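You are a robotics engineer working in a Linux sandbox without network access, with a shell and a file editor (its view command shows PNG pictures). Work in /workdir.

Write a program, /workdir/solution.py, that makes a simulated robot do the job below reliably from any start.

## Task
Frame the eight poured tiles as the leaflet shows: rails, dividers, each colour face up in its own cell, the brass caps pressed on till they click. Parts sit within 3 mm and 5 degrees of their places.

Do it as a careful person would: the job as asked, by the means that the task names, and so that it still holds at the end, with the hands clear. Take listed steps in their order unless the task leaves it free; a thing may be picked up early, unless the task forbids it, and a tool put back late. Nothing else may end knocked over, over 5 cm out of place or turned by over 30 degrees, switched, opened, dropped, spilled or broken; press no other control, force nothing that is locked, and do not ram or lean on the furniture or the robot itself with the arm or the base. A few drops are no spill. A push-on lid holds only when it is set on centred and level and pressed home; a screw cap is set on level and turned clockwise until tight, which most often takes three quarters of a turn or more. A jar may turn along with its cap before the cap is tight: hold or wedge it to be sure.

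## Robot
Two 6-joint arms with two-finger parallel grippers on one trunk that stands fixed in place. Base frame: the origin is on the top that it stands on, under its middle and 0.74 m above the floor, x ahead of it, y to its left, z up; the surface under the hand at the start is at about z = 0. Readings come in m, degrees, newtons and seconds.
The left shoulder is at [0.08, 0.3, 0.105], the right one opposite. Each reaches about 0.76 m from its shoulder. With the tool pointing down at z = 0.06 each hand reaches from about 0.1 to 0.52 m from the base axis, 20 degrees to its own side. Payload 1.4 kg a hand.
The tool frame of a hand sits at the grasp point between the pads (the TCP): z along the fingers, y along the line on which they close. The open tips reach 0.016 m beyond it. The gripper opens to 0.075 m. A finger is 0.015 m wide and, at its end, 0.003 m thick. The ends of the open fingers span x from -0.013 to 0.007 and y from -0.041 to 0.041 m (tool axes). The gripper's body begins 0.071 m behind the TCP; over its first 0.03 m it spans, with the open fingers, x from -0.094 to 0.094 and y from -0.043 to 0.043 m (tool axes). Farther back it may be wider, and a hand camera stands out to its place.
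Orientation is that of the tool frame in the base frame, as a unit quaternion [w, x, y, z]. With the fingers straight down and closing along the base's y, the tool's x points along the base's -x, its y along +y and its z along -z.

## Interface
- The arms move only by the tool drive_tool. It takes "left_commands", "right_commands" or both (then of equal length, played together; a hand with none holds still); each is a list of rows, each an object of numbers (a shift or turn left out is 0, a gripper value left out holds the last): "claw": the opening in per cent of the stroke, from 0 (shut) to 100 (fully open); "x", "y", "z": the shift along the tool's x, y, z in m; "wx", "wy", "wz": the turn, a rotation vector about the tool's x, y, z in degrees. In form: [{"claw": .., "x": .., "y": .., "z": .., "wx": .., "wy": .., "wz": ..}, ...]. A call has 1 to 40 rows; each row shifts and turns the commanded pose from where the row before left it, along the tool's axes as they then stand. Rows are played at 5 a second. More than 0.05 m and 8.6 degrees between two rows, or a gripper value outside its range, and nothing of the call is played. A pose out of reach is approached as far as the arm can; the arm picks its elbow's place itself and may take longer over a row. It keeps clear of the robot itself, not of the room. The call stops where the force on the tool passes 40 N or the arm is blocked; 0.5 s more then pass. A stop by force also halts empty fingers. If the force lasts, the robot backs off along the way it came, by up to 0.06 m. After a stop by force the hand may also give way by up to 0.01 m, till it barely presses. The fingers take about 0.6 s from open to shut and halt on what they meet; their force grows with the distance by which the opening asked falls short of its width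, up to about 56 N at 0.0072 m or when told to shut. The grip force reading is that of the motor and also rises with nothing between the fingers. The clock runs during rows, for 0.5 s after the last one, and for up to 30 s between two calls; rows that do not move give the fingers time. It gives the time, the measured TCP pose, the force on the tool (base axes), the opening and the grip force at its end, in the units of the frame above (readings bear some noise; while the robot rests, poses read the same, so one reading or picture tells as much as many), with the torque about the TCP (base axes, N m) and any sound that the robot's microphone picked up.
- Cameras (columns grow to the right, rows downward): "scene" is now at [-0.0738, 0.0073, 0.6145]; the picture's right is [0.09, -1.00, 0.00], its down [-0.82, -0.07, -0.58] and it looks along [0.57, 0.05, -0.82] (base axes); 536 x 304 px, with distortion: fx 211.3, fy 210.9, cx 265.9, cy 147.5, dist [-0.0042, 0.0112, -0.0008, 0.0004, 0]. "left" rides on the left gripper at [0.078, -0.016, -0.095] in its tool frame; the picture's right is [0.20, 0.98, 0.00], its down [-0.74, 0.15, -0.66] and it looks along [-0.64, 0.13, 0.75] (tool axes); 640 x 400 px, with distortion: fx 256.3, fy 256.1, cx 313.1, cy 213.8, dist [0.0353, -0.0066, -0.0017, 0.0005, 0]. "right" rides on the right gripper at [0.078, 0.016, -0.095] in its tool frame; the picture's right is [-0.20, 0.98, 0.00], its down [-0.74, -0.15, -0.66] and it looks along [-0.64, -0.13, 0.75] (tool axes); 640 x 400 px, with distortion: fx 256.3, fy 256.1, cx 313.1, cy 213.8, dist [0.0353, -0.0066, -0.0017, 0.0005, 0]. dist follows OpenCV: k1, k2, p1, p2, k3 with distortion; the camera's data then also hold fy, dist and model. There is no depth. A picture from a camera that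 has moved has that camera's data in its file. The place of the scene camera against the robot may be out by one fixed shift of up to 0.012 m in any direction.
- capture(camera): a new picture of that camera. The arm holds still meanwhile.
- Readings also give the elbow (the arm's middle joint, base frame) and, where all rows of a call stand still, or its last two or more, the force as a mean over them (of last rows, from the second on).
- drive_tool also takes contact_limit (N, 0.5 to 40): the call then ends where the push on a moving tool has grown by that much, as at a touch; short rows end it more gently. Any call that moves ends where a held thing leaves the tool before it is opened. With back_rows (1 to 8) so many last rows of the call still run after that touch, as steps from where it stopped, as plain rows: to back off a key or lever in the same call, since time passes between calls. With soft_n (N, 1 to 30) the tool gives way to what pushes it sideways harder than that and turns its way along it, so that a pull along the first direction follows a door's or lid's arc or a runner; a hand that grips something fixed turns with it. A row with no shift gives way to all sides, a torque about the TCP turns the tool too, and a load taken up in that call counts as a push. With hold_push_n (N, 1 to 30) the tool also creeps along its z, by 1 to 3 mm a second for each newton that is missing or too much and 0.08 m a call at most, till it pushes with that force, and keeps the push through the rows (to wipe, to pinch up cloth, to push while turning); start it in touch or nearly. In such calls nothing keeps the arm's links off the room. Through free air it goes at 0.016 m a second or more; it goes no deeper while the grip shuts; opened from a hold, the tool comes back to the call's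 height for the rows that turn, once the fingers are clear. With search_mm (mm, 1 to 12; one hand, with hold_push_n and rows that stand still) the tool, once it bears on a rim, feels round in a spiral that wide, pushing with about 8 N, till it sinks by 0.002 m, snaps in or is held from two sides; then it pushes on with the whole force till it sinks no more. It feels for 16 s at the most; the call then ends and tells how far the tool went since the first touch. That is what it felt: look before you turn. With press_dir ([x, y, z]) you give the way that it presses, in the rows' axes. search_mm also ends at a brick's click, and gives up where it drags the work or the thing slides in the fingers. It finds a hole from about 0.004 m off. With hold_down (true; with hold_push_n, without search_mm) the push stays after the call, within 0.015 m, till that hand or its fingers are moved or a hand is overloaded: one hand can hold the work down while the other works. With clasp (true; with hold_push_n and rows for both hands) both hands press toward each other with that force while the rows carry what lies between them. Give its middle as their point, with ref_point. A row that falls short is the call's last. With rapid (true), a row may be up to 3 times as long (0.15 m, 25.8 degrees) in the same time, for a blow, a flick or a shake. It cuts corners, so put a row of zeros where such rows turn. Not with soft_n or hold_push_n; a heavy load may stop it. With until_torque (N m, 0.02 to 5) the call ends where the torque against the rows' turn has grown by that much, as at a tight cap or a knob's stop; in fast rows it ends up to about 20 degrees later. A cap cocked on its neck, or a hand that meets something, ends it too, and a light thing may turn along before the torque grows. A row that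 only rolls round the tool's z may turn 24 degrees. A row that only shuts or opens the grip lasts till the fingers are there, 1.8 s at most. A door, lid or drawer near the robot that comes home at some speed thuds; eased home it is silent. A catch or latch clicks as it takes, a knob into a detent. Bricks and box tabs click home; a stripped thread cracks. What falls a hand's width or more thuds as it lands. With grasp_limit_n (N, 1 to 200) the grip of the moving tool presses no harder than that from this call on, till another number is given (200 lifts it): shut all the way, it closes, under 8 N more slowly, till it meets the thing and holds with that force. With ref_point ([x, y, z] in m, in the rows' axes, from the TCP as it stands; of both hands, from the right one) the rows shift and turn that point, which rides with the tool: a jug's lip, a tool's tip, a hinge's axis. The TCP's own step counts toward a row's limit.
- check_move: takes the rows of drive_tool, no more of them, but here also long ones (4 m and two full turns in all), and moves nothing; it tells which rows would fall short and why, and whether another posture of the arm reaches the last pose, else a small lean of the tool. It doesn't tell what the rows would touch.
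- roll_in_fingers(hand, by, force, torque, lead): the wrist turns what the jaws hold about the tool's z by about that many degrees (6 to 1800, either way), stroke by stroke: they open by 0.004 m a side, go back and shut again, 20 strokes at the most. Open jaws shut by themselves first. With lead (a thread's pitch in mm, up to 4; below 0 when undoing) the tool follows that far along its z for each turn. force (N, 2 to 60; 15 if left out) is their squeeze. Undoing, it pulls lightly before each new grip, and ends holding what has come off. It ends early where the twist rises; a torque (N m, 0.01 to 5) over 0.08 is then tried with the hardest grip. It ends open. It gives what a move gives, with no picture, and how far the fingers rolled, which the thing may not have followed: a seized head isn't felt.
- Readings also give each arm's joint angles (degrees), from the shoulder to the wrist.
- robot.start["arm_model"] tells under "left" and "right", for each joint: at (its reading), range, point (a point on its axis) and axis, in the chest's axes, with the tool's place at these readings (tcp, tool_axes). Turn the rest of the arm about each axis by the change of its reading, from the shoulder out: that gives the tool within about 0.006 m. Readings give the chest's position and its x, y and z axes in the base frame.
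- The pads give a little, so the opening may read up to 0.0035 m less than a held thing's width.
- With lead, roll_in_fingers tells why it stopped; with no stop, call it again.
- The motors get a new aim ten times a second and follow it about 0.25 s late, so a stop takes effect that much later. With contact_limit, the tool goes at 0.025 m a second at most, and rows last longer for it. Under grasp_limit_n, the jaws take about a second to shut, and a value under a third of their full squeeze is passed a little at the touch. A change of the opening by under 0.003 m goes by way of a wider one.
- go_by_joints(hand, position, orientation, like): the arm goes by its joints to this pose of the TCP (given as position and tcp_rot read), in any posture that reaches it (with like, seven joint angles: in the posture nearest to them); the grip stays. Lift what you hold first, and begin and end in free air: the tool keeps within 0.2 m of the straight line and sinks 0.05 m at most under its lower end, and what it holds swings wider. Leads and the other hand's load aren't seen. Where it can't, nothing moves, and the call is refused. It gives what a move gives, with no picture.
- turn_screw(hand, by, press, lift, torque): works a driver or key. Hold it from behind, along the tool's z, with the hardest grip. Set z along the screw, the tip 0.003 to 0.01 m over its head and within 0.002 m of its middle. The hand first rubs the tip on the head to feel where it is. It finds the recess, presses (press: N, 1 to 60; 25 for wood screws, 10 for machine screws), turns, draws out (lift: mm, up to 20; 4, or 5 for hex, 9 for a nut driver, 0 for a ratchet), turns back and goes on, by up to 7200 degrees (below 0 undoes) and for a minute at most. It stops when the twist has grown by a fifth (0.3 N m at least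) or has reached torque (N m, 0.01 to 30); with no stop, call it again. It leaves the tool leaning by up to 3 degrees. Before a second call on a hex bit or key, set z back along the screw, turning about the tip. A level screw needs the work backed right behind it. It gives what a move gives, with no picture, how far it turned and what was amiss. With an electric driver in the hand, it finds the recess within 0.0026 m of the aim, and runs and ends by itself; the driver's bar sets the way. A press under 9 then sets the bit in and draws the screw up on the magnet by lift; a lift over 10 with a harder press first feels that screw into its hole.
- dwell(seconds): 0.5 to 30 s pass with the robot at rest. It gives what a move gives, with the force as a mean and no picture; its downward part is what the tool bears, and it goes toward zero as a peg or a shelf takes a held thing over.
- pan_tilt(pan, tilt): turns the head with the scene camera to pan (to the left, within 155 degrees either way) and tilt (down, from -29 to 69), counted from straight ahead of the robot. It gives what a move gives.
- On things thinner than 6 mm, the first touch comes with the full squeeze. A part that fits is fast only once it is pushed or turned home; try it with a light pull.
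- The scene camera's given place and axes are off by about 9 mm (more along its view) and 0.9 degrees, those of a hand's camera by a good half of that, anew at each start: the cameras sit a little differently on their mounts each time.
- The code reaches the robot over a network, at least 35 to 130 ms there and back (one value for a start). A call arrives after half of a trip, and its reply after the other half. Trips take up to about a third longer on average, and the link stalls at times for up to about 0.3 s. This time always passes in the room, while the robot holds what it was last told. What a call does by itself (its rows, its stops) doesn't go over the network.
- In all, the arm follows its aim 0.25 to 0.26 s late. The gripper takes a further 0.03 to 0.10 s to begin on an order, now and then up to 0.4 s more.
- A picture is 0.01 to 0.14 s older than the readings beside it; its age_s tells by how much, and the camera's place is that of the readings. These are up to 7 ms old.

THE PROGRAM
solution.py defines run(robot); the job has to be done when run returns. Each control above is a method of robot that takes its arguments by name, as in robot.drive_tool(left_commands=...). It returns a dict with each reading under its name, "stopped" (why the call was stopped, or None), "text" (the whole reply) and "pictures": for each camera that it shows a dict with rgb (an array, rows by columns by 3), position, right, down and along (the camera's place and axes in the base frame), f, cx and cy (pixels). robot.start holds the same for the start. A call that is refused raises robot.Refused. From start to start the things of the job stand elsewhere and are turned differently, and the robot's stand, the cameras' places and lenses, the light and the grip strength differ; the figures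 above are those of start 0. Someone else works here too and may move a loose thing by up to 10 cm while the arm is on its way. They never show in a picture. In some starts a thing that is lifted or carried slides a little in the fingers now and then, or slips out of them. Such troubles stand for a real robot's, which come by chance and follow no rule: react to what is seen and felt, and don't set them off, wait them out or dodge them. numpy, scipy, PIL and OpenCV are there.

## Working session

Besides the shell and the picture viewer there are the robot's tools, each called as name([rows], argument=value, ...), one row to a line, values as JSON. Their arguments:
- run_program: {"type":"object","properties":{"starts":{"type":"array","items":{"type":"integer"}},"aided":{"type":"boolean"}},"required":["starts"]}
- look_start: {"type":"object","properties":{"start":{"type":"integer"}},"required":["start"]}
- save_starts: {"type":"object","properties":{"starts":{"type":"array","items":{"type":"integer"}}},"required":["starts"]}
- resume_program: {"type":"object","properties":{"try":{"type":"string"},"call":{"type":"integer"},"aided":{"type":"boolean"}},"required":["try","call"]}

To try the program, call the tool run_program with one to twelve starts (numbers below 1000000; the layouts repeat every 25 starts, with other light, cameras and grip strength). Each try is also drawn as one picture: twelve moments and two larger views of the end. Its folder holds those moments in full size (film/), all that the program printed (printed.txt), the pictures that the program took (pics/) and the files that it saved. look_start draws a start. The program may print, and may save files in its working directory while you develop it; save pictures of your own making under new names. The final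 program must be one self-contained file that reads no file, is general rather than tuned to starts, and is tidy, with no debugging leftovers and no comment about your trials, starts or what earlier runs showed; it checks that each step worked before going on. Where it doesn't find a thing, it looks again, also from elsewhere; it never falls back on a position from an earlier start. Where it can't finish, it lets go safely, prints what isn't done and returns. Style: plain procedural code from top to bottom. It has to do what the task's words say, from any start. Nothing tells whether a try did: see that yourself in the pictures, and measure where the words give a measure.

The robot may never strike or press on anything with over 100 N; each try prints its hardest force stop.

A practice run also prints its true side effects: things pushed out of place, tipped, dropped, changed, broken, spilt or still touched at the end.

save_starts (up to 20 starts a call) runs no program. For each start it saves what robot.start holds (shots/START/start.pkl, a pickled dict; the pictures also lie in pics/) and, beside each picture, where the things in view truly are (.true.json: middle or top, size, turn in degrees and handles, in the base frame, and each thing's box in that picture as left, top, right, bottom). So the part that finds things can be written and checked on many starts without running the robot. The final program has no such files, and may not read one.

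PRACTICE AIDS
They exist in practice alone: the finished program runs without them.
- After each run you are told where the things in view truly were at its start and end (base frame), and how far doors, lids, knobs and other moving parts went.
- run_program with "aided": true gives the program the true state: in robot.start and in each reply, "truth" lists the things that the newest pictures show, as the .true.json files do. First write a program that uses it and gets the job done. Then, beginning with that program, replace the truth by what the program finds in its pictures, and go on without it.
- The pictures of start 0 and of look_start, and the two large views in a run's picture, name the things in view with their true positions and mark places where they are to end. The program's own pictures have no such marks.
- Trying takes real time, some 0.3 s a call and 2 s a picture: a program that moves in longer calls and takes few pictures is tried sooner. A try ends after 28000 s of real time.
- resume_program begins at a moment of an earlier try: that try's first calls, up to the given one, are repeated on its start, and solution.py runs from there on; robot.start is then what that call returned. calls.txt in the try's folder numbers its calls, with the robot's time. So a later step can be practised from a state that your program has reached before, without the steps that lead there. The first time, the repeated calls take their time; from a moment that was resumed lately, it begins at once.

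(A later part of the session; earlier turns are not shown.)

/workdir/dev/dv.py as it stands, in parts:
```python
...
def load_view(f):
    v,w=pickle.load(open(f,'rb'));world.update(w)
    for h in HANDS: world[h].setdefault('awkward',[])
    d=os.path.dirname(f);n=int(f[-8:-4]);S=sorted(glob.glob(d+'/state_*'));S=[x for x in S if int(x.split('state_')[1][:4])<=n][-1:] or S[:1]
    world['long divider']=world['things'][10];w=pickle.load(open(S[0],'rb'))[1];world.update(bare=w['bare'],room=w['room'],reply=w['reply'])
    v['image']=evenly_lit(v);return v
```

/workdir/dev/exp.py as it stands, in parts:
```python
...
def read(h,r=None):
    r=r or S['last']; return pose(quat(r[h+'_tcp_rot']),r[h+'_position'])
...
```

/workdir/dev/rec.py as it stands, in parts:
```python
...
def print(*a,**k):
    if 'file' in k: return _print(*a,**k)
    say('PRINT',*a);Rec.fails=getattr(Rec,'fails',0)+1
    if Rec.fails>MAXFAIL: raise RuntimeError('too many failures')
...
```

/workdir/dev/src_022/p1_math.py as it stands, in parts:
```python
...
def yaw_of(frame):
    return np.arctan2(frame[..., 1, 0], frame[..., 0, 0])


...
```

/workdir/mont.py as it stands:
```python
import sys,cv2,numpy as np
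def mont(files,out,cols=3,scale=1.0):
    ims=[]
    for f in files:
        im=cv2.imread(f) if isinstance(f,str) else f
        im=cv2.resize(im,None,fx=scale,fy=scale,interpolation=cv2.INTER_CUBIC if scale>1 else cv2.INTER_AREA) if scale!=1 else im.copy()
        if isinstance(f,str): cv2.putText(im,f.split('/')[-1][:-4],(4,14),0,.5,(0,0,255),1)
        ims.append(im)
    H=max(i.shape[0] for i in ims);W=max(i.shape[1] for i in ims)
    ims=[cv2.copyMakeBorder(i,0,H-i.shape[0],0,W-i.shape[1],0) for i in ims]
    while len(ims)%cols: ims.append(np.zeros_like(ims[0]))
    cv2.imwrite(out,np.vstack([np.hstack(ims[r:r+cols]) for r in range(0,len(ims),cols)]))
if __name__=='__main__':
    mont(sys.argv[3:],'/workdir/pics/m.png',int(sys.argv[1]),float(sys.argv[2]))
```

```bash
cd /workdir; cat src/p7_plan.py; cat src/p9_run.py
```

```text
# ---------------------------------------------------------------- planning grasps

def seat(x, y, z, yaw):
    return flat_pose(x * MM, y * MM, z * MM + HALF["board"][2], yaw * DEG)


# The leaflet's steps. A place is a kind of part and its pose on the board; x is away from the robot, y to its left.
CELLS = [(x, y) for x in (32, -32) for y in (96, 32, -32, -96)]
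STEPS = [[("long rail", seat(x, 0, 6, 90)) for x in (69, -69)],
         [("short rail", seat(0, y, 6, 0)) for y in (133, -133)],
         [("cap", seat(x, y, 18.5, 0)) for x in (69, -69) for y in (133, -133)],
         [("long divider", seat(0, 0, 5, 90))],
         [("short divider", seat(0, y, 5, 0)) for y in (64, -64, 0)],
         [(colour, seat(x, y, 10, 0)) for colour, (x, y) in zip(TILES[:4], CELLS[:4])],
         [(colour, seat(x, y, 10, 0)) for colour, (x, y) in zip(TILES[4:], CELLS[4:])]]
# How far over its seat a part is free of the others.
ENTRY = {"long rail": 20, "short rail": 14, "cap": 8} | dict.fromkeys(("long divider", "short divider") + TILES, 12)
# Where the fingers take a part: from its middle toward the hand's camera, the best first, and over its bottom.
HOLDS = {"long rail": (70, 55, 88, 35, 105), "short rail": (15, 28, 0, 40), "long divider": (45, 32, 92, 70, 15),
         "short divider": (-17, -21, 22, 30, -30)} | dict.fromkeys(("cap",) + TILES, (0,))
TIP_HEIGHT = dict.fromkeys(HOLDS, 2.5) | dict.fromkeys(TILES, 13)
PITCHES = (*range(-15, 41, 5), 44, 48)
FINGER_GAP = 2.5 * MM


def grasps(kind, holds, pitches, rolls, heights, yaws=(0,)):
    """Poses of the tool in a thing's frame, and what each costs."""
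    rank, pitch, roll, height, yaw = (grid.ravel() for grid in np.meshgrid(range(len(holds)), pitches, rolls, heights, yaws))
    axes = turn(X * roll[:, None] * DEG) @ turn(Y * pitch[:, None] * DEG) @ np.diag([1.0, -1, -1])
    side = HALF[kind][1] + FINGER_GAP + 3 * MM
    tips = apply(pose(axes=axes), np.array([(x * MM, y, 16 * MM) for x in (7, -5) for y in (side, -side)]))
    places = np.c_[np.array(holds)[rank] * MM - tips[..., 0].mean(1), -tips[..., 1].mean(1),
                   height * MM - HALF[kind][2] - tips[..., 2].min(1)]
    tools = pose(axes=turn(Z * yaw[:, None] * DEG)) @ pose(places, axes)
    low = (apply(tools, BODY_BALLS[:, :3])[..., 2] - BODY_BALLS[:, 3]).min(1) + HALF[kind][2]
    shut = np.array([(x * MM, y, 16 * MM) for x in (7, -5) for y in (HALF[kind][1], -HALF[kind][1])])
    bite = HALF[kind][2] - apply(tools, shut)[..., 2].reshape(-1, 2, 2).min(1).max(1)
    costs = 0.25 * rank + ((pitch - 12) / 25) ** 2 + (roll / 10) ** 2 + ramp(low, 0.015, 0)
    good = (low > 0) & (bite > 2 * MM)
    return tools[good], costs[good]


def setting_grasps(kind):
    return grasps(kind, HOLDS[kind], PITCHES, [0], [TIP_HEIGHT[kind]])


def moving_grasps(kind):
    """Grasps that are only good for moving a thing; they may also lean sideways."""
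    yaws = range(0, 360, 90 if upright(kind) == "cap" else 180) if kind.endswith(STANCES[1]) else [0]
    if is_bar(kind):
        holds = HOLDS[upright(kind)] + (0, -30, HALF[kind][0] / MM - 14)
        return grasps(kind, holds, PITCHES, (0, -10, 10, -18, 18), [2], yaws)
    if upright(kind) == "cap":
        return grasps(kind, [0], PITCHES, (0, -10, 10, -18, 18), [2], yaws)
    return grasps(kind, (0, 0.56 * HALF[kind][0] / MM), PITCHES, (0, -10, 10), (2, 13), yaws)


def flipping_grasps(kind, side, pitches, last_pitch):
    """A bar held near one end is stood on the other, past the vertical, and laid down as it pivots in the pads."""
    half, angles, pads = HALF[kind], np.linspace(110, 180, 7) * DEG, pose(Z * 0.011)
    tools, _ = grasps(kind, [side * (half[0] / MM - 32)], pitches, [0], [2])
    axes = turn(-side * Y * angles[:, None])
    frames = pose(np.outer(side * half[0] * (1 + np.cos(angles)), X) + np.outer(np.abs(axes[:, 2]) @ half, Z), axes)
    pivots = np.outer((side * 180 + last_pitch) * DEG + np.arcsin(tools[:, 2, 0]), np.linspace(0, 1, len(angles)))
    paths = frames @ tools[:, None] @ pads @ pose(axes=turn(-Y * pivots[..., None])) @ inverse(pads)
    lack = np.maximum(2 * MM - apply(paths, FINGER_BALLS[:3, :3])[..., 2].min(-1), 0)
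    clear = (apply(paths, BODY_BALLS[:, :3])[..., 2] - BODY_BALLS[:, 3]).min((1, 2)) > 8 * MM
    return tools[clear], shifted(paths, Z * lack[..., None])[clear], np.zeros(clear.sum())


def tipping_grasps(kind):
    """Grasps that bring a tumbled thing nearer to upright, with the tool's path over a spot and the cost of each."""
    half, along = HALF[kind], 1 if is_bar(kind) else 0
    if is_bar(kind) and kind.endswith(STANCES[2]):
        ways = flipping_grasps(kind, 1, (34, 40, 45), -25), flipping_grasps(kind, -1, (-18, -10, 0, 10), 30)
        return map(np.concatenate, zip(*ways))
    if is_bar(kind):
        tools, costs = grasps(kind, HOLDS[upright(kind)], range(0, 41, 8), [0], [half[2] / MM - 1], (0, 180))
    else:
        tools, costs = grasps(kind, [0], range(-48, 49, 6), [0], [half[2] / MM - 4], (0, 180))
    balance = np.arctan2(half[along], half[2]) / DEG
    angles = np.linspace(balance + 4, 90, 10)
    axes = tipped(kind, -angles[:, None])
    edges = pose(Z * (np.abs(axes[:, 2]) @ half + 3 * MM)[:, None], axes)
    balls = hand_balls(2 * (half[1] + FINGER_GAP))
    clear = (apply(edges[:, None] @ tools, balls[:, :3])[..., 2] - balls[:, 3]).min(-1) > 0.5 * MM
    steepest = np.where(clear, np.arange(len(angles))[:, None], -1).max(0)
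    costs = 0.3 * costs + 3 * ramp(angles[steepest] - balance, 20, 4) + (90 - angles[steepest]) / 45
    return tools[steepest >= 0], (edges[steepest] @ tools)[steepest >= 0, None], costs[steepest >= 0]


def strain(hand, frames, kind, lift, things):
    """What it costs to have the open fingers at these poses; infinite where that can't be."""
    costs = np.full(frames.shape[:-2], np.inf)
    wrists = apply(frames, np.array([[-0.043, 0, -0.131]]))[..., 0, :] - foot_of(hand)
    facing = (frames[..., :2, 0] * wrists[..., :2]).sum(-1) < 0.55 * np.linalg.norm(wrists[..., :2], axis=-1)
    likely = facing & (np.linalg.norm(wrists, axis=-1) < 0.65)
    if likely.any():
        joints, room = solve(world[hand], np.stack([frames[likely], shifted(frames[likely], Z * lift)]))
        table, near, around = clearances(hand, joints[0], hand_balls(2 * (HALF[kind][1] + FINGER_GAP)), things)
        room, near = room.min(0) / DEG, np.where(table > 0, near, -1)
        costs[likely] = np.where((room > 1.5) & (near > 0.3 * MM) & (around > -4 * MM), 2.5 * ramp(room, 9, 1.5)
                                 + 3 * ramp(near, 4 * MM, 0) ** 2 + 4.5 * ramp(around, 0.025, -0.005) ** 2, np.inf)
        for awkward in world[hand]["awkward"]:
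            costs[likely] += 1.5 * is_near(frames[likely], awkward, (25, 25, 100), 12)
    return costs


def ways_to_hold(hand, kind, frames, tools, lift, things):
    """For each pose of a thing and each grasp, the least cost over the thing's twins, and which twin that is."""
    costs = strain(hand, frames[..., None, None, :, :] @ twins(kind) @ tools[:, None], kind, lift, things)
    return costs.min(-1), costs.argmin(-1)


def free_spots(thing):
    """Poses at which a thing could be put down on the way: on the bare table, or on the empty board."""
    kind, area, random = thing["kind"], kit_area(), world["random"]
    places = np.c_[random.uniform(area[::2], area[1::2], (5000, 2)), np.full(5000, HALF[kind][2])]
    spots = pose(places, turn(Z * random.uniform(0, np.pi, (5000, 1))))
    points = apply(spots, spine(kind)[::3])
    width = HALF[kind][1] * (1.4 if upright(kind) in TILES else 1) + 0.016 + 0.015 * (kind not in PARTS)
    robot = np.min([np.linalg.norm(points - foot_of(hand), axis=-1) for hand in HANDS] + [
        np.linalg.norm(points, axis=-1) + 0.04], 0) - 0.12
    spots = spots[np.min([distance_to(obstacles(thing), points), room_at(points) - 0.01, robot], 0).min(-1) > width]
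    boards = world["board"]["pose"] @ np.array([seat(x, y, HALF[kind][2] / MM, yaw) for x in (-25, 0, 25)
                                                for y in (-50, 0, 50) for yaw in range(0, 180, 30)])
    points = apply(boards, spine(kind))
    inside = (np.abs(apply(inverse(world["board"]["pose"]), points)[..., :2]) < (0.055, 0.135)).all((1, 2))
    return np.concatenate([spots[:150], boards[inside & (distance_to(obstacles(thing)[2:], points).min(1) > width)]])


def cost_of(plan):
    return plan["cost"]


def make_plan(thing, place, hands=HANDS):
    """The best way to take a thing straight to its place: hand, grasp, the thing's pose on the board, and cost."""
    kind, others = thing["kind"], obstacles(thing)
    tools, costs = setting_grasps(kind)
    plans = []
    for hand in hands:
        picks, first = ways_to_hold(hand, kind, thing["pose"], tools, 0.012, others)
        sets, last = ways_to_hold(hand, kind, world["board"]["pose"] @ place, tools, (ENTRY[kind] + 4) * MM, others)
        best = np.argmin(costs + picks + sets)
        cost = (costs + picks + sets)[best] + 0.3 * is_parked(hand)
        plans.append({"hand": hand, "cost": cost, "grasp": twins(kind)[first[best]] @ tools[best],
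                      "place": place @ twins(kind)[last[best]] @ inverse(twins(kind)[first[best]])})
    return min(plans, key=cost_of)


def best_move(thing, hand, tools, paths, costs, spots, onward):
    """The best way to take a thing to one of these spots. Each grasp has the tool's path in the frame of a spot."""
    kind, others = thing["kind"], obstacles(thing)
    picks, first = ways_to_hold(hand, kind, thing["pose"], tools, 0.008, others)
    few = np.argsort(costs + picks)[:6]
    turns = twins(kind if kind in PARTS else "long rail")
    ways = (spots[:, None] @ turns)[:, :, None, None] @ paths[few]
    totals = (costs + picks)[few] + strain(hand, ways[..., ::3, :, :], kind, 0.012, others).mean(-1) + (
        onward + 2 * np.linalg.norm(spots[:, :3, 3] - thing["pose"][:3, 3], axis=1))[:, None, None]
    best = np.unravel_index(totals.argmin(), totals.shape)
    return {"hand": hand, "cost": totals.min(), "grasp": twins(kind)[first[few[best[2]]]] @ tools[few[best[2]]],
            "path": ways[best], "spot": spots[best[0]] @ turns[best[1]]}


def make_tipping(thing, hands):
    """The best way to tip a tumbled thing toward upright on a free spot."""
    tools, paths, costs = tipping_grasps(thing["kind"])
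    paths = shifted(paths, -Z * HALF[thing["kind"]][2])
    return min((best_move(thing, hand, tools, paths, costs, free_spots(thing), 0) for hand in hands), key=cost_of)


def make_relay(thing, place, hands, away=None):
    """The best way to take a thing to a free spot from which it can go on, well away from another thing."""
    kind, others, spots = thing["kind"], obstacles(thing), free_spots(thing)
    if away:
        spots = spots[distance_to([away], apply(spots, spine(kind))).min(1) > 0.18]
        spots = spots[distance_to([world["nest"]], spots[:, :3, 3] * (1, 1, 0)) > 0]
    if not len(spots):
        return {"cost": np.inf}
    onward = np.full(len(spots), np.inf)
    for hand in HANDS:
        if kind in PARTS:
            tools, costs = setting_grasps(kind)
            costs = costs + ways_to_hold(hand, kind, world["board"]["pose"] @ place, tools, (ENTRY[kind] + 4) * MM, others)[0]
        else:
            tools, _, costs = tipping_grasps(kind)
        few = np.argsort(costs)[:4]
        onward = np.minimum(onward, (costs[few] + ways_to_hold(hand, kind, spots, tools[few], 0.012, others)[0]).min(1))
    best, (tools, costs) = np.argsort(onward)[:60], moving_grasps(kind)
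    plans = [best_move(thing, hand, tools, tools[:, None], costs + 2, spots[best], onward[best]) for hand in hands]
    return min(plans, key=cost_of)


def choose_plan(thing, place, hands, away=None):
    if away:
        return make_relay(thing, place, hands, away)
    plan = make_plan(thing, place, hands) if thing["kind"] in PARTS else make_tipping(thing, hands)
    return plan if plan["cost"] < 4 + 1.5 * thing["moves"] else min(plan, make_relay(thing, place, hands), key=cost_of)


def blocker_of(thing, place):
    """A loose part without which there would be a way to take a thing; or None."""
    others = [other for other in standing(thing) if other["state"] == "loose"]
    for other in sorted(others, key=lambda other: distance_to([other], thing["pose"][:3, 3]))[:3]:
        other["state"] = "lost"
        cost = choose_plan(thing, place, HANDS)["cost"]
        other["state"] = "loose"
        if np.isfinite(cost):
            return other
    return None


# ---------------------------------------------------------------- the job

def loose(kind):
    return [thing for thing in standing() if upright(thing["kind"]) == kind and thing["state"] == "loose"]


def carry(thing, plan):
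    """Takes a thing from under the hand to its place or to a spot on the way."""
    grip(thing, plan)
    rise(plan["hand"], 0.035)
    check_load(plan["hand"])
    if "place" in plan:
        set_in(thing, plan)
    else:
        put_down(plan["hand"], plan["spot"], plan["path"])


def make_room(thing, place):
    """Moves a loose part that is in the way of taking a thing."""
    other = blocker_of(thing, place)
    plan = other and approach(other, dict(open_places())[upright(other["kind"])], thing)
    if not plan:
        thing["state"] = "lost"
        raise Failed(f"there is no way to take the {thing['kind']}")
    carry(other, plan)


def urgency(thing, place):
    """Of the parts of a kind, one that lies on the nest comes first, then the one that is easiest to set."""
    cost = min(make_plan(thing, place)["cost"], 20) if thing["kind"] in PARTS else 0
    return 30 * (distance_to([world["nest"]], apply(thing["pose"], spine(thing["kind"])) * (1, 1, 0)).min() < 0) - cost


def bring(kind, place):
    """Fills one place with a part of this kind."""
    if kind == "short divider" and off_line(place) > MM:
        adjust(world["long divider"])
    for _ in range(8):
        for thing in world["things"]:
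            if thing["state"] == "lost" or thing["state"] == "missing" and upright(thing["kind"]) == kind:
                search(thing)
        if not loose(kind):
            raise Failed(f"a {kind} can't be found")
        thing = max(loose(kind), key=lambda thing: urgency(thing, place))
        plan = approach(thing, place)
        if plan:
            carry(thing, plan)
        else:
            make_room(thing, place)
        if thing["state"] == "set":
            return
    raise Failed(f"the {kind} did not get near its place")


def recover():
    """Gets both hands free and clear after a step has failed."""
    for hand in HANDS:
        thing = held_by(hand)
        if thing and not is_gripped(hand, thing["kind"]):
            thing.update(pose=pose_of(thing), state="lost")
            set_claw(hand, 2 * HALF[thing["kind"]][1] + 0.01)
        if tool_pose(hand)[2, 3] < 0.06:
            rise(hand, 0.03)
        if held_by(hand):
            set_aside(hand)


def open_places():
    filled = [thing for thing in standing()[2:] if thing["state"] == "set"]
    return [(kind, place) for places in STEPS for kind, place in places if not any(
        thing["kind"] == kind and np.allclose(thing["place"][:3, 3], place[:3, 3]) for thing in filled)]


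def look_over():
    """Looks the full frame over from close by, and centres the tiles that their neighbours have pushed aside."""
    tiles = [thing for thing in standing() if thing["kind"] in TILES]
    for tile in tiles:
        loosen(tile["slot"], spread((0.5, 0.5, 0), (0, 0, 0.5)))
    for point in apply(world["board"]["pose"], np.outer((0.065, -0.065), Y)):
        glance(sorted(HANDS, key=is_parked), point, 0.12)
    for tile in tiles:
        if tile["state"] == "set" and off_centre(tile, tile["place"]) > 2.3 * MM:
            adjust(tile)


def work():
    """Fills the places in order, then looks the frame over. A step that fails is tried again, a few times."""
    failures, checked = 0, False
    while open_places() or not checked:
        try:
            if failures:
                recover()
            if open_places():
                bring(*open_places()[0])
            else:
                look_over()
                checked = True
            failures = 0
        except (Failed, ValueError, world["robot"].Refused) as trouble:
            failures += 1
            if failures > 8:
                raise
            print(f"Trying again: {trouble}")


def run(robot):
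    set_up(robot)
    try:
        survey()
        work()
    except (Failed, ValueError, robot.Refused) as trouble:
        print(f"Stopped: {trouble}. Not in place: {', '.join(kind for kind, _ in open_places())}")
    try:
        recover()
        park(HANDS)
    except (Failed, ValueError, robot.Refused) as trouble:
        print(f"The hands may not be clear: {trouble}")
```

```bash
cd /workdir; cat src/p8_skills.py
```

```text
# ---------------------------------------------------------------- picking

def corners_of(kind):
    return HALF[kind] * [(x, y, -1) for x in (-1, 1) for y in (-1, 1)]


def is_seen(thing):
    return thing["samples"] >= 4 and thing["agreement"] > 0.4 and thing["ends"] > 0.3


def is_gripped(hand, kind):
    narrowest = HALF["cap"][2] if kind == "cap" + STANCES[1] else HALF[kind][1]
    return 2 * narrowest - 3.5 * MM < opening_of(hand) < 2 * HALF[kind][1] + 2.5 * MM


def working_opening(thing, frame):
    """How far the fingers may open around a thing with the tool at this pose."""
    narrow = 2 * (HALF[thing["kind"]][1] + FINGER_GAP)
    balls = hand_balls(narrow)
    near = (distance_to(obstacles(thing)[2:], apply(frame, balls[:, :3])) - balls[:, 3]).min()
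    return narrow + 2 * np.clip((near - FINGER_GAP) / 2, 0, 3 * MM)


def lower(hand, goal, pace, force):
    """Lowers the tool to a pose, or till it touches. Friction may pass for a touch, so it goes on while it sinks."""
    for attempt in range(4):
        height = tool_pose(hand)[2, 3]
        glide(hand, goal, pace, contact_limit=force)
        if tool_pose(hand)[2, 3] < goal[2, 3] + 1.5 * MM or attempt and tool_pose(hand)[2, 3] > height - MM:
            return


def go_over(thing, plan):
    set_claw(plan["hand"], 2 * HALF[thing["kind"]][1] + 0.022)
    travel(plan["hand"], above(plan["hand"], thing["pose"] @ plan["grasp"], 0.05))
    loosen(thing["slot"], spread((1, 1, 0), (0, 0, 1)))
    take_stock(look(plan["hand"]))


def approach(thing, place, away=None):
    """Goes over a thing with a plan that still fits after a close look, and gives that plan; None if there is none."""
    hands = HANDS
    for _ in range(4):
        plan, before = choose_plan(thing, place, hands, away), thing["pose"]
        if np.isinf(plan["cost"]) and hands != HANDS:
            plan = choose_plan(thing, place, HANDS, away)
        if np.isinf(plan["cost"]):
            hands = HANDS
            peer_at(before[:3, 3])
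        else:
            hands = (plan["hand"],)
            go_over(thing, plan)
            if not is_seen(thing):
                thing["state"] = "lost"
            elif thing["state"] == "loose" and is_near(before, thing["pose"], 4, 4):
                return plan
        if thing["state"] == "lost":
            raise Failed(f"the {thing['kind']} is not where it was")
    return None


def pinched(kind, frame):
    """A thing's pose in the tool's frame once the fingers have squared it up between them."""
    across = max((frame @ twins(kind))[:, :3, 1], key=lambda axis: abs(axis[1]))
    across = across * np.sign(across[1]) * (upright(kind) != "cap" or kind == "cap")
    return pose(frame[:3, 3] * (1, 0, 1), turn(np.cross(across, Y)) @ frame[:3, :3])


def grip(thing, plan):
    """Goes down from over a thing and shuts the fingers on it."""
    hand, kind = plan["hand"], thing["kind"]
    lift = HALF[kind][2] - apply(plan["grasp"], FINGER_BALLS[:2, :3])[:, 2].min() + 6 * MM
    set_claw(hand, working_opening(thing, thing["pose"] @ plan["grasp"]))
    follow(hand, [above(hand, thing["pose"] @ pose(Z * lift) @ plan["grasp"], 0)], 0.5)
    look(hand)
    if not is_seen(thing):
        thing["state"] = "lost"
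        raise Failed(f"the {kind} is not under the fingers")
    goal = thing["pose"] @ plan["grasp"]
    glide(hand, true_chain(world[hand], above(hand, thing["pose"] @ pose(Z * (lift - 3 * MM)) @ plan["grasp"], 0))[0])
    lower(hand, goal, 0.1, 12)
    if not is_near(tool_pose(hand), goal, (4, 4, 3), 3):
        raise Failed(f"the fingers did not get down around the {kind}")
    frame = inverse(tool_pose(hand)) @ thing["pose"]
    set_claw(hand, 0)
    if not is_gripped(hand, kind):
        thing["state"] = "lost"
        raise Failed(f"the fingers missed the {kind}")
    thing.update(state=hand, origin=thing["pose"], pose=pinched(kind, frame), usual=0.75)
    forget(thing["slot"], spread(0.05, 0.05))
    loosen_grip(thing, spread((0.6, 0.3, 0.5), (0.5, 0.6, 0.5)))


def check_load(hand):
    """Looks how the held thing sits in the fingers, since it may have slid. The fingers hide most of a cap."""
    thing = held_by(hand)
    if not is_gripped(hand, thing["kind"]):
        raise Failed(f"the {thing['kind']} slipped out")
    is_cap = upright(thing["kind"]) == "cap"
    along, down = (0.2, 0.2) if is_cap else (0.6, 0.2) if is_bar(thing["kind"]) else (0.6, 0.6)
    loosen_grip(thing, spread((along, 0.05, down), (0.05, 0.6, 0.05)))
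    view = look(hand)
    if not is_cap:
        if thing["agreement"] < max(thing["usual"] - 0.2, 0.55) or not is_seen(thing):
            refit(view, thing, grip_doubt(thing, spread((4, 0.6, 3), (1, 7, 1))))
        thing["usual"] = thing["agreement"]
        if thing["agreement"] < 0.35:
            raise Failed(f"the {thing['kind']} is not seen in the fingers")


# ---------------------------------------------------------------- setting down

def let_go(hand):
    thing = held_by(hand)
    thing.update(pose=pose_of(thing), state="loose")
    set_claw(hand, working_opening(thing, tool_pose(hand)))
    rise(hand, 0.04)


def draw_back(hand):
    """Draws the open fingers out lengthwise; nearly level if they lean so far that a thing may lie on the lower one."""
    tool = tool_pose(hand)
    glide(hand, shifted(tool, -0.02 * tool[:3, 2] * (1, 1, 0.2 if abs(tool[2, 1]) > 0.6 else 1)), 0.1)


def put_down(hand, spot_pose, path):
    """Takes the tool along a path that ends with the held thing on a free spot. A tumbled thing is then sought anew."""
    thing = held_by(hand)
    thing["moves"] += 1
    travel(hand, above(hand, path[0], 0.025))
    look(hand)
    for number, frame in enumerate(path[:-1]):
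        glide(hand, frame, contact_limit=25)
        if number == 0:
            set_claw(hand, 0, 10)
    lower(hand, shifted(path[-1], -7 * MM * Z), 0.1, 7)
    if thing["kind"] in PARTS:
        let_go(hand)
        lay(thing, flat_pose(*thing["pose"][:2, 3], spot_pose[2, 3], yaw_of(thing["pose"])), 3, 3)
    else:
        thing.update(pose=spot_pose, state="lost")
        set_claw(hand, max(opening_of(hand), 2 * HALF[thing["kind"]][1] - MM) + 4.5 * MM)
        draw_back(hand)
        rise(hand, 0.04)


def set_aside(hand):
    """Lays the held thing on the nearest free spot, or else back where it was. It is looked at anew afterwards."""
    thing = held_by(hand)
    spots, grasp = free_spots(thing), inverse(thing["pose"])
    spots = np.concatenate([*(spots[:, None] @ twins(thing["kind"])), [thing["origin"]]])
    costs = strain(hand, spots @ grasp, thing["kind"], 0.012, obstacles(thing))
    costs = np.r_[(costs + 10 * np.linalg.norm(spots[:, :3, 3] - pose_of(thing)[:3, 3], axis=1))[:-1], 50]
    put_down(hand, spots[costs.argmin()], spots[None, costs.argmin()] @ grasp)
    thing["state"] = "lost"


def target_of(thing, place):
    """Where a thing belongs. The parts that it has to fit between count as they really sit."""
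    goal = world["board"]["pose"] @ place
    shifts, weights = np.zeros(3), np.full(3, 1e-6)
    for other in standing(thing)[2:]:
        touching = distance_to([other], apply(goal, np.vstack([spine(thing["kind"]), HALF[thing["kind"]] * (X, -X, Y, -Y)])))
        if other["state"] == "set" and other["kind"] not in TILES + ("cap",) and touching.min() < 4 * MM:
            own = inverse(world["board"]["pose"] @ other["place"])
            error = apply(other["pose"] @ own, goal[None, :3, 3])[0] - goal[:3, 3]
            binds = np.abs(other["pose"][:3, 1]) + 4 * (thing["kind"] == "short divider" and other["kind"] == "long divider")
            shifts, weights = shifts + error * binds, weights + binds
    if thing["kind"].endswith("rail") or thing["kind"] == "cap":
        return goal
    return shifted(goal, shifts / weights * (1, 1, 0))


def miss_of(thing, frame):
    """How far the lower corners of a thing are from those of a pose."""
    return apply(pose_of(thing), corners_of(thing["kind"])) - apply(frame, corners_of(thing["kind"]))


def tool_for(thing, place, shift):
    """The tool's pose at which the held thing is this far from its place."""
    return shifted(target_of(thing, place), shift) @ inverse(thing["pose"])


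def sink(thing, place, goal):
    """Lowers the tool toward a pose, and gives the heights of the held thing's corners over its seat."""
    lower(thing["state"], goal, 0.06, 6)
    jolt_board()
    loosen_grip(thing, spread((0.3, 0, 0.3), (0, 1.5, 0)))
    check_load(thing["state"])
    return miss_of(thing, target_of(thing, place))[:, 2]


def over_seat(thing, place, depth):
    """The pose straight below the tool at which the held thing would be this far under its seat."""
    return shifted(tool_pose(thing["state"]), -Z * (miss_of(thing, target_of(thing, place))[:, 2].mean() + depth))


def wiggle(thing, place, size):
    """Rubs the held thing round its place in growing circles, bearing down lightly, so that it finds the way in."""
    hand, shares = thing["state"], np.linspace(0, 1, 37)
    middle = tool_for(thing, place, Z * miss_of(thing, target_of(thing, place))[:, 2].mean())
    circles = size * (0.45 + 0.55 * shares) * np.exp(2j * np.pi * (3 * shares + world["random"].random()))
    shifts = np.c_[circles.real, circles.imag, -(1.5 + 2 * shares) * MM]
    trace(hand, shifted(middle, np.vstack([shifts, shifts[-1] * Z])), 0.05, contact_limit=20)


def press(thing, place):
    """Presses a cap down, harder each time. Tells whether it has clicked or is seen to be home."""
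    clicks = world["clicks"]
    for force in (14, 20, 28):
        glide(thing["state"], over_seat(thing, place, 0.02), 0.05, contact_limit=force)
        if world["clicks"] > clicks:
            return True
    return (np.abs(pose_of(thing) - target_of(thing, place))[:3, 3] < np.array([2.5, 2.5, 0.8]) * MM).all()


def hover(thing, place, shift):
    """Brings the held thing this far from its place. The joints' friction may leave it short, so it tries again."""
    hand = thing["state"]
    for _ in range(3):
        glide(hand, tool_for(thing, place, shift))
        if is_near(tool_pose(hand), tool_for(thing, place, shift), (1.2, 1.2, 2.5), 1):
            break
    check_load(hand)


def is_in(kind, heights, attempt):
    """Whether the heights of a held thing's corners over its seat tell that it has gone in."""
    return max(heights.mean(), heights.max() - 3.5 * MM) < (4.5 if kind == "cap" else 2.5 + 0.15 * attempt) * MM


def off_line(place):
    """How far the long divider is from the board's middle line where a short one is to cross it."""
    crossing = (world["board"]["pose"] @ place)[None, :3, 3]
    return abs(apply(inverse(world["long divider"]["pose"]), crossing)[0, 1])


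def insert(thing, place):
    """Lowers the held thing into its place. Where it catches, it is rubbed about, or lifted and aimed anew."""
    hand, kind, clicks = thing["state"], thing["kind"], world["clicks"]
    entry, bias = (ENTRY[kind] + 3) * MM, np.zeros(3)
    travel(hand, above(hand, tool_for(thing, place, bias), entry + 0.011))
    check_load(hand)
    for attempt in range(8):
        hover(thing, place, bias + Z * entry)
        heights, last = sink(thing, place, tool_for(thing, place, bias - 3 * MM * Z)), np.inf
        bias -= 0.5 * np.clip(miss_of(thing, target_of(thing, place)).mean(0), -3 * MM, 3 * MM) * (1, 1, 0)
        # Rubbing shoves the loose dividers about, so a tile is aimed anew a few times first.
        while not is_in(kind, heights, attempt) and heights.mean() < last - 1.5 * MM and (attempt > 3 or kind not in TILES):
            last = heights.mean()
            wiggle(thing, place, (3 + 0.2 * attempt) * MM)
            heights = sink(thing, place, over_seat(thing, place, 3 * MM))
        if world["clicks"] > clicks and kind == "cap":
            return
        if is_in(kind, heights, attempt) and (kind != "cap" or press(thing, place)):
            return
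        rise(hand, max(entry - heights.min(), 2 * MM), 0.15)
        if kind == "short divider" and off_line(place) > 1.4 * MM:
            raise Failed("the long divider has shifted")
    world[hand]["awkward"].append(tool_pose(hand))
    raise Failed(f"the {kind} does not go in")


def off_centre(thing, place):
    """How far a tile is from the middle of its play, or the long divider's notches are from the middle line."""
    frame = inverse(world["board"]["pose"] @ place) @ pose_of(thing)
    if thing["kind"] in TILES:
        return np.linalg.norm(frame[:2, 3])
    return np.abs(apply(frame, np.outer((-0.064, 0.064), X))[:, 1]).max()


def centre(thing, place):
    """Nudges the held thing to the middle of its play."""
    for attempt in range(20):
        if off_centre(thing, place) < ((1.2 if thing["kind"] in TILES else 0.4) + 0.02 * attempt) * MM:
            return
        glide(thing["state"], shifted(world["board"]["pose"] @ place, Z * MM) @ inverse(thing["pose"]))
        jolt_board()
        check_load(thing["state"])


def adjust(thing):
    """Takes hold of a part in the frame and centres it without lifting it out."""
    place = thing["place"]
    plan = make_plan(thing, place)
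    if np.isfinite(plan["cost"]):
        go_over(thing, plan)
        grip(thing, plan)
        try:
            check_load(plan["hand"])
            centre(thing, place)
        finally:
            let_go(plan["hand"])
            sits_well(plan["hand"], thing, place)


def set_in(thing, plan):
    """Sets the held thing in its place. A rail is pushed outward on its pegs, to leave room for the dividers."""
    hand, place, kind = plan["hand"], plan["place"], thing["kind"]
    insert(thing, place)
    if kind.endswith("rail"):
        away = world["board"]["pose"][:3, :3] @ np.sign(place[:3, 3] * (1, 1, 0))
        glide(hand, shifted(tool_pose(hand), 3.5 * MM * away))
        jolt_board()
    if kind == "long divider":
        centre(thing, place)
    let_go(hand)
    if not sits_well(hand, thing, place):
        raise Failed(f"the {kind} does not sit right")


def sits_well(hand, thing, place):
    """Looks whether a thing lies in its place, and notes it as set if so. A bar is looked at from the side."""
    tie(thing, place, world["board"], spread((0.7, 0.7, 0.2), (0.2, 0.1, 0.03 / HALF[thing["kind"]][0])))
    thing["place"] = place
    set_claw(hand, STROKE)
    if HALF[thing["kind"]][0] > 0.05:
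        joints = view_over(hand, thing["pose"][:3, 3], 0.11, np.outer((1, -1), thing["pose"][:3, 1]))
        if joints is not None:
            travel(hand, joints)
    view = take_stock(look(hand))
    if thing["kind"] != "cap":
        if not is_seen(thing) or thing["worse half"] < 0.6:
            refit(view, thing, np.diag(spread(3, (3, 0.3 / HALF[thing["kind"]][0], 2)) ** 2), 4 * MM)
        misses = np.abs(miss_of(thing, world["board"]["pose"] @ place))
        if not is_seen(thing) or misses[:, 2].max() > 2.5 * MM or misses.mean(0).max() > 2.8 * MM:
            thing["state"] = "loose"
    return thing["state"] == "set"
```

View /workdir/pics/m.png

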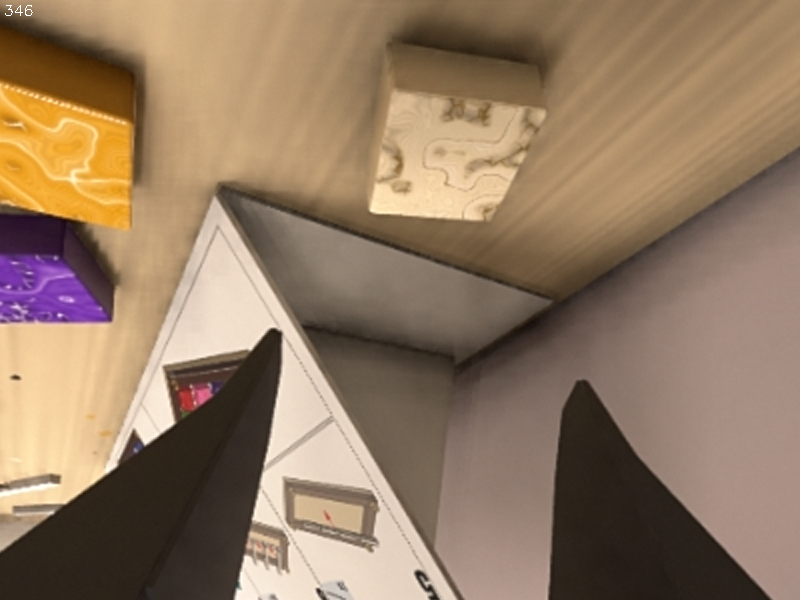

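```bash
cd /workdir; cat dev/dv.py; cat dev/rec.py; cat dev/loader.py; cat dev/exp_mix.py; cat plan_test.py; cat build.py
```

```text
import pickle,sys,time,glob,os
for f in sorted(glob.glob('/workdir/src/p*.py')): exec(compile(open(f).read(),f,'exec'))
sys.path.insert(0,'/workdir')
from mont import mont
np.set_printoptions(precision=2,suppress=True,linewidth=220)
class Fake:
    def __init__(s,start): s.start=start
def kind_of(n): return {'corner cap':'cap','long frame rail':'long rail','short frame rail':'short rail'}.get(n,n.split()[0] if 'poured tile' in n else n)
def draw(view,sc=2,pts=True):
    im=cv2.resize(view['rgb'][...,::-1],None,fx=sc,fy=sc,interpolation=cv2.INTER_CUBIC);B=bodies_in(view)
    S,off,q=match_edges(view,B,3,1)
    for u,g in zip(project(view,S[:,:3]),(q>.45)&(np.abs(off)<1.2)): cv2.circle(im,tuple(np.round(((u+.5)*sc-.5)*8).astype(int)),8 if sc>1 else 6,(0,200,0) if g else (255,0,255),-1,cv2.LINE_AA,3)
    return im
def ortho(view,z=.008,res=.002,img=None,x=(-.02,.74),y=(.85,-.65)):
    xs,ys=np.meshgrid(np.arange(x[1],x[0],-res),np.arange(y[0],y[1],-res),indexing='ij')
    P=np.stack([xs,ys,xs*0+z],-1);return sample(view['image'] if img is None else img,project(view,apply(inverse(camera_pose(view)),P)))
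def use_truth(truths,sh=.5,an=.5):
    for t in {tuple(t['centre']):t for L in truths for t in L}.values():
        th=[a for a in world['things'] if a['kind']==kind_of(t['name']) and a['state']=='lost']
        if th: lay(th[0],flat_pose(*t['centre'],t['yaw']*DEG),sh,an);th[0]['t']=t
def labels(v):
    chance_of(v,'table');C=dict(COLOURS,table=(200,200,200),other=(0,0,0),white=(255,255,255),grey=(0,255,255),cream=(255,255,0),brass=(255,0,255))
    return (sum(c[...,None]*np.array(C[k]) for k,c in v['chances'].items() if k in C)*(.5+.5*v['clear'][...,None])).astype(np.uint8)[...,::-1]
def desc(p):
    if not np.isfinite(p['cost']): return 'NONE'
    g=p['grasp'];z=g[:3,2];x=g[:3,0];y=g[:3,1]
    return f"{p['hand'][0]}{'R' if 'spot' in p else ''} c{p['cost']:.1f} p{np.degrees(np.arcsin(-x[2])):.0f}"+(f" r{np.degrees(np.arcsin(y[2])):.0f}" if abs(y[2])>.01 else '')
def mapimg():
    im=np.dstack([(np.clip(world['room']*2000+128,0,255)).astype(np.uint8)]*3);im[world['room']<0,2]=200
    for a in standing(): cv2.polylines(im,[footprint(a,MAP_CORNER,0)],True,(255,0,0))
    y=int((world['nest']['pose'][1,3]+1.2)/CELL);return im[50:500,y-320:y+320][::-1,::-1].copy()
def why(t,hand,rough=False,lift=.012):
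    k=t['kind'];tools,costs=grasps(k,rough);F=(t['pose']@twins(k)@tools[:,None]).reshape(-1,4,4)
    j,room=solve(world[hand],np.stack([F,shifted(F,Z*lift)]));c=clearances(hand,j[0],hand_balls(2*(HALF[k][1]+FINGER_GAP)),obstacles(t))
    room=room.min(0)/DEG;ok=room>1.5
    print(k,hand,t['pose'][:2,3]*1000,'ik ok',ok.sum(),'best room',room.max().round(1),*([f'near {c[1][ok].max()*1000:.1f} around {c[2][ok].max()*1000:.1f}'] if ok.any() else []))
import json
def load_pic(f):
    j=json.load(open(f[:-4]+'.json'));j['rgb']=cv2.imread(f)[...,::-1].copy();return j
def freefit(view,bodies,n=1,firm=spread(8,3),stages=((10,2),(6,1),(4,1),(3,1),(3,1)),w=2):
    # the first n bodies move together (step in the camera's frame)
    off=np.zeros(6);Fm=np.diag(firm**-2.);c=pose(bodies[0][1][:3,3])
    for reach,scale in stages:
        M=c@step(off)@inverse(c);B=[(s,M@f,u) for s,f,u in bodies[:n]]+[(s,f,None) for s,f,u in bodies[n:]]
        S,m,q=match_edges(view,B,reach,scale);sl=edge_slopes(view,S,c);ch=np.zeros(6)
        for width in np.geomspace(reach,w,6):
            W=sl.T*edge_weights(q,m-sl@ch,width,scale);ch=np.linalg.solve(W@sl+Fm,W@m-Fm@off)
        off=off+ch
    return c@step(off)@inverse(c),S,m-sl@ch,q,B

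def load_view(f):
    v,w=pickle.load(open(f,'rb'));world.update(w)
    for h in HANDS: world[h].setdefault('awkward',[])
    d=os.path.dirname(f);n=int(f[-8:-4]);S=sorted(glob.glob(d+'/state_*'));S=[x for x in S if int(x.split('state_')[1][:4])<=n][-1:] or S[:1]
    world['long divider']=world['things'][10];w=pickle.load(open(S[0],'rb'))[1];world.update(bare=w['bare'],room=w['room'],reply=w['reply'])
    v['image']=evenly_lit(v);return v
# development wrapper: logs calls, draws overlays, saves the state for resuming
import pickle,copy,traceback,functools
LOG=open('log.txt','w');RAW=open('raw.pkl','wb')
def say(*a):
    print(f"[{Rec.n} {world['reply'].get('clock',0):.0f}s]",*a,file=LOG,flush=True)
class Rec:
    n=0;truth=[]
    def __init__(s,robot): s.r=robot;s.start=robot.start;s.Refused=robot.Refused
    def __getattr__(s,name):
        def f(**k):
            Rec.n+=1;r=getattr(s.r,name)(**k)
            if name!='capture': pickle.dump((Rec.n,name,k,{a:b for a,b in r.items() if a not in('pictures','truth','text')},{h:world[h]['aim'] for h in HANDS if h in world},sys._getframe(3).f_code.co_name,sys._getframe(5).f_code.co_name),RAW);RAW.flush()
            if name=='capture': Rec.truth=r.get('truth') or []
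            if name=='drive_tool':
                h='left' if 'left_commands' in k else 'right';R=k[h+'_commands'];o={a:b for a,b in k.items() if 'commands' not in a and a!='press_dir'}
                extra={a:b for a,b in r.items() if not a.startswith(('left_','right_','chest','head','text','truth','pictures','clock','stopped in','stops so')) and b and 'allow' not in a}
                if 'changed by as much' in extra.get('stopped',''): extra['stopped']='TOUCH'
                if o or extra or VERBOSE: say('drive',h[0],len(R),f"{np.linalg.norm([sum(x.get(c,0) for x in R) for c in 'xyz'])*1000:.1f}",*o.values(),'F',r[h+'_contact_force'],'op',r[h+'_opening'],extra or '')
            return r
        return f
VERBOSE=False
def save_state(tag):
    pickle.dump((Rec.n,{k:v for k,v in world.items() if k!='robot'}),open(f'state_{Rec.n:04d}_{tag}.pkl','wb'))
def errs(th):
    T=[t for t in Rec.truth if kind_of(t['name'])==upright(th['kind'])]
    if not T or th['state']=='lost': return ''
    P=pose_of(th);t=min(T,key=lambda t:np.linalg.norm(P[:3,3]-t['centre']));s=symmetry(th['kind'])/DEG
    return f"true z {t['centre'][2]*1000:.0f} t{t['tilt']}"
_study=study
def study(view):
    pickle.dump(({'truth':Rec.truth,**{k:v for k,v in view.items() if k not in('image','chances')}},{k:v for k,v in world.items() if k not in('robot','bare','room','reply')}),open(f'view_{Rec.n:04d}.pkl','wb'))
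    H=[t for t in world['things'] if t['state']==view['camera']];P0=H and H[0]['pose'];C0=camera_pose(view)
    ok=_study(view)
    bad=[f"{t['kind']}:{t['samples']}:{t['agreement']:.2f}" for t in world['things'] if t['state']!='lost' and t.get('samples',0)>15 and t['agreement']<.5]
    s=f"cam {np.linalg.norm(gap(C0,camera_pose(view))[:3])*1000:.1f}"
    if H:
        t=H[0];s+=f" held {t['samples']}:{t['agreement']:.2f}:{t['ends']:.2f} slid {np.round(gap(P0,t['pose'])/spread(1,1),1)[[0,2,4]]}"
        if CUR.get('place') is not None:
            g=gap(target_of(t,CUR['place']),pose_of(t))/spread(1,1)
            if np.abs(g[:2]).max()<20: s+=f" off {np.round(g,1)} {errs(t)}"
    say('study',view['camera'][0],'' if ok else 'UNMATCHED',f"{view['agreement']:.2f}",s,bad or '')
    cv2.imwrite(f"v{Rec.n:04d}.jpg",draw(view,1 if view['camera']!='scene' else 2),[cv2.IMWRITE_JPEG_QUALITY,90])
    return ok
CUR={}
def hook(name,before=None,after=None):
    f=globals()[name]
    def g(*a,**k):
        if before: before(*a,**k)
        r=f(*a,**k)
        if after: after(r,*a,**k)
        return r
    globals()[name]=g
hook('bring',lambda kind,place:(CUR.clear(),say('=== BRING',kind,place[:2,3]*1000),save_state('bring')))
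hook('choose_plan',after=lambda p,t,*a:say('plan',t['kind'],np.round(t['pose'][:2,3]*1000),desc(p),np.round(p['spot'][:3,3]*1000) if 'spot' in p else ''))
hook('set_in',lambda t,p:(CUR.update(place=p['place']),world.update(cur=(t,p)),save_state('set')))
hook('sits_well',after=lambda r,h,t,p:say('SITS',r,t['samples'],round(t['agreement'],2),round(t['worse half'],2),round(t['ends'],2),np.round(gap(world['board']['pose']@p,t['pose'])/spread(1,1),1),errs(t)))
hook('refit',lambda v,t,*n:CUR.update(P=t['pose'],a=t['agreement']),lambda r,v,t,*n:say('REFIT',t['kind'],round(CUR['a'],2),round(t['agreement'],2),np.round(gap(CUR['P'],t['pose'])/spread(1,1),1)))
hook('pinched',lambda k,f:say('pinch',np.round(f[:3,3]*1000,1),'op',[opening_of(h) for h in HANDS]))
hook('wiggle',lambda t,p,s:say('WIGGLE',round(s*1000,1)))
hook('adjust',lambda t:(CUR.update(place=t['place']),say('ADJUST',t['kind'],round(off_centre(t,t['place'])*1000,1))))
hook('look_over',after=lambda r:say('FINAL',[round(float(np.linalg.norm((inverse(world['board']['pose']@t['place'])@t['pose'])[:2,3])*1000),1) for t in standing()[2:] if 'place' in t]))
hook('make_room',lambda t,p:say('MAKEROOM',t['kind']))
hook('peer_at',lambda p:say('PEER',p*1000))
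hook('search',lambda t:say('SEARCH',t['kind'],t['pose'][:3,3]*1000))
def _exam(r,t,f):
    T=[x for x in Rec.truth if kind_of(x['name'])==upright(t['kind'])];T=sorted(T,key=lambda x:np.linalg.norm(f[:3,3]-x['centre']))[:1]
    say('EXAMINED',r,t['kind'],np.round(t['pose'][:3,3]*1000),'tilt',round(np.degrees(np.arccos(min(1,t['pose'][2,2])))),'from',np.round(f[:2,3]*1000),[(x['centre'],x['yaw'],x['tilt']) for x in T])
hook('examine',lambda t,f:(world.update(cur=(t,f)),save_state('exam')),_exam)
hook('put_down',lambda h,s,p:say('PUT',held_by(h)['kind'],len(p),np.round(s[:3,3]*1000)))
MAXFAIL=8
def dev_run(robot,body,state=None):
    t0=time.time();robot=Rec(robot)
    try:
        if state:
            Rec.n,w=pickle.load(open(state,'rb'));world.update(w,robot=robot);world.setdefault('clicks',0)
            for h in HANDS: world[h].setdefault('awkward',[])
            for t in world['things']: t.setdefault('ends',1)
        else: set_up(robot)
        body()
    except Exception:
        say(traceback.format_exc());_print(traceback.format_exc()[-150:])
    save_state('end');say('real',time.time()-t0)
_print=print
def print(*a,**k):
    if 'file' in k: return _print(*a,**k)
    say('PRINT',*a);Rec.fails=getattr(Rec,'fails',0)+1
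    if Rec.fails>MAXFAIL: raise RuntimeError('too many failures')
def layout_of(start):
    P=np.array([t['centre'] for t in start['truth']]);best=[]
    for n in range(25):
        j=json.load(open(f'/workdir/shots/{n}/pics/000_scene.true.json'));j=j if isinstance(j,list) else j['things']
        Q=np.array([t['centre'] for t in j]);best.append((np.linalg.norm(P[:,None]-Q,axis=2).min(1)<.004).sum())
    return int(np.argmax(best))
exec(open('/workdir/dev/dv.py').read())
exec(open('/workdir/dev/rec.py').read())
def body():
    survey();work();recover();park(HANDS);_print('ALL SET')
def run(robot):
    dev_run(robot,body)
exec(open('/workdir/dev/dv.py').read())
exec(open('/workdir/dev/rec.py').read())
PL={k:p for S in STEPS for k,p in S}
_cp=choose_plan
def choose_plan(t,*a):
    if not t.get('fake'): return _cp(t,*a)
    k=t['kind'];t['kind']=k+t['fake']
    try: return _cp(t,*a)
    finally: t['kind']=k
def _b(h,s,p):
    t=held_by(h);CUR['t']=t
    if t.get('fake') and (len(p)>1 or p[0][2,2]>-.7): t['kind']+=t['fake'];t['fake']=False
hook('put_down',_b)
def peek(tag,h):
    t=CUR['t'];order('capture',camera=h);T=sorted([x for x in Rec.truth if kind_of(x['name'])==upright(t['kind'])],key=lambda x:np.linalg.norm(tool_pose(h)[:3,3]-x['centre']))[:1]
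    say('PEEK',tag,np.round(tool_pose(h)[:3,3]*1000,1),[(x['centre'],x['yaw'],x['tilt']) for x in T])
def experiment(todo):
    global MAXFAIL,VERBOSE
    MAXFAIL=30;VERBOSE=True
    hook('draw_back',lambda h:peek('open',h),lambda r,h:peek('back',h))
    hook('lower',after=lambda r,h,*a:held_by(h) and peek('low',h))
    survey()
    for k,st in todo:
        try:
            recover()
            t=min([t for t in loose(k) if t['kind']==k],key=lambda t:make_plan(t,PL[k])['cost']);say('=== PART',k,st);t['fake']=STANCES[st];t['moves']=2
            for i in range(4):
                plan=approach(t,PL[k])
                if not plan: break
                carry(t,plan)
                if t['state']=='lost': search(t)
                if t['state']!='loose' or t['kind'] in PARTS and not t['fake']: break
            t['fake']=False
        except (Failed,world['robot'].Refused,ValueError) as e: print('F',e)
    recover();park(HANDS)
def body():
    n=layout_of(world['robot'].start);say('layout',n,os.getcwd())
    if n==22: experiment([('short divider',1),('short divider',2),('long divider',1),('long rail',2),('short divider',1)])
    elif n==18: experiment([('long divider',2),('short divider',1),('short divider',2),('short rail',1),('short divider',1)])
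    else: survey();work();recover();park(HANDS);_print('ALL SET')
def run(robot):
    dev_run(robot,body)
exec(open('dev/dv.py').read())
# plan_test.py state files: can every loose part be planned, with the frame as built so far?
for f in sys.argv[1:]:
    world.update(pickle.load(open(f,'rb'))[1]);world['long divider']=world['things'][10];t0=time.time();out=[]
    for h in HANDS: world[h]['awkward']=[]
    for kind,place in open_places():
        if not loose(kind): out.append(kind+' LOST');continue
        t=min(loose(kind),key=lambda t:min(make_plan(t,place)['cost'],20));p=choose_plan(t,place,HANDS)
        if p['cost']>3 or 'spot' in p: out.append(f"{kind}@{t['pose'][0,3]*1000:.0f},{t['pose'][1,3]*1000:.0f} {desc(p)}")
        if np.isinf(p['cost']):
            o=blocker_of(t,place);out.append('blocker '+(o['kind']+' '+desc(choose_plan(o,dict(open_places())[o['kind']],HANDS,t)) if o else 'NONE'))
        t.update(state='set',place=place,pose=world['board']['pose']@place)
    print(f.split('/')[1],f'{time.time()-t0:.0f}s',' | '.join(out),flush=True)
import glob
s=''.join(open(f).read() for f in sorted(glob.glob('/workdir/src/p*.py')))
open('/workdir/solution.py','w').write(s);compile(s,'s','exec');print(len(s.splitlines()),'lines, longest',max(map(len,s.splitlines())))
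```

```bash
cd /workdir; export OPENBLAS_NUM_THREADS=1; ls runs/026_start168 | head -20; ls runs/026_start168 | wc -l; python3 - <<'E'
exec(open('dev/dv.py').read())
ims=[]
for r in ['026_start168','026_start126','026_start137','026_start141']:
    fs=sorted(glob.glob(f'runs/{r}/view_*.pkl'))
    v=load_view(fs[1]);print(v['camera'],world['nest']['pose'][:3,3],yaw_of(world['nest']['pose'])/DEG)
    ims.append(cv2.resize(v['rgb'][...,::-1],None,fx=1.6,fy=1.6,interpolation=cv2.INTER_CUBIC))
h=min(i.shape[0] for i in ims);w=min(i.shape[1] for i in ims)
cv2.imwrite('pics/m.png',np.vstack([np.hstack([i[:h,:w] for i in ims[:2]]),np.hstack([i[:h,:w] for i in ims[2:]])]))
E
```

```text
calls.txt
film
film.png
log.txt
pics
printed.txt
raw.pkl
solution.py
state_0028_bring.pkl
state_0030_exam.pkl
state_0038_exam.pkl
state_0049_exam.pkl
state_0057_exam.pkl
state_0064_exam.pkl
state_0074_exam.pkl
state_0097_set.pkl
state_0114_bring.pkl
state_0125_set.pkl
state_0138_bring.pkl
state_0149_set.pkl
783
scene [0.37 0.33 0.01] 0.10170887273579862
scene [ 0.36 -0.07  0.01] -0.2477887318244862
scene [0.37 0.03 0.01] 0.04550728302117141
scene [0.32 0.01 0.01] -0.6331536139760638
```

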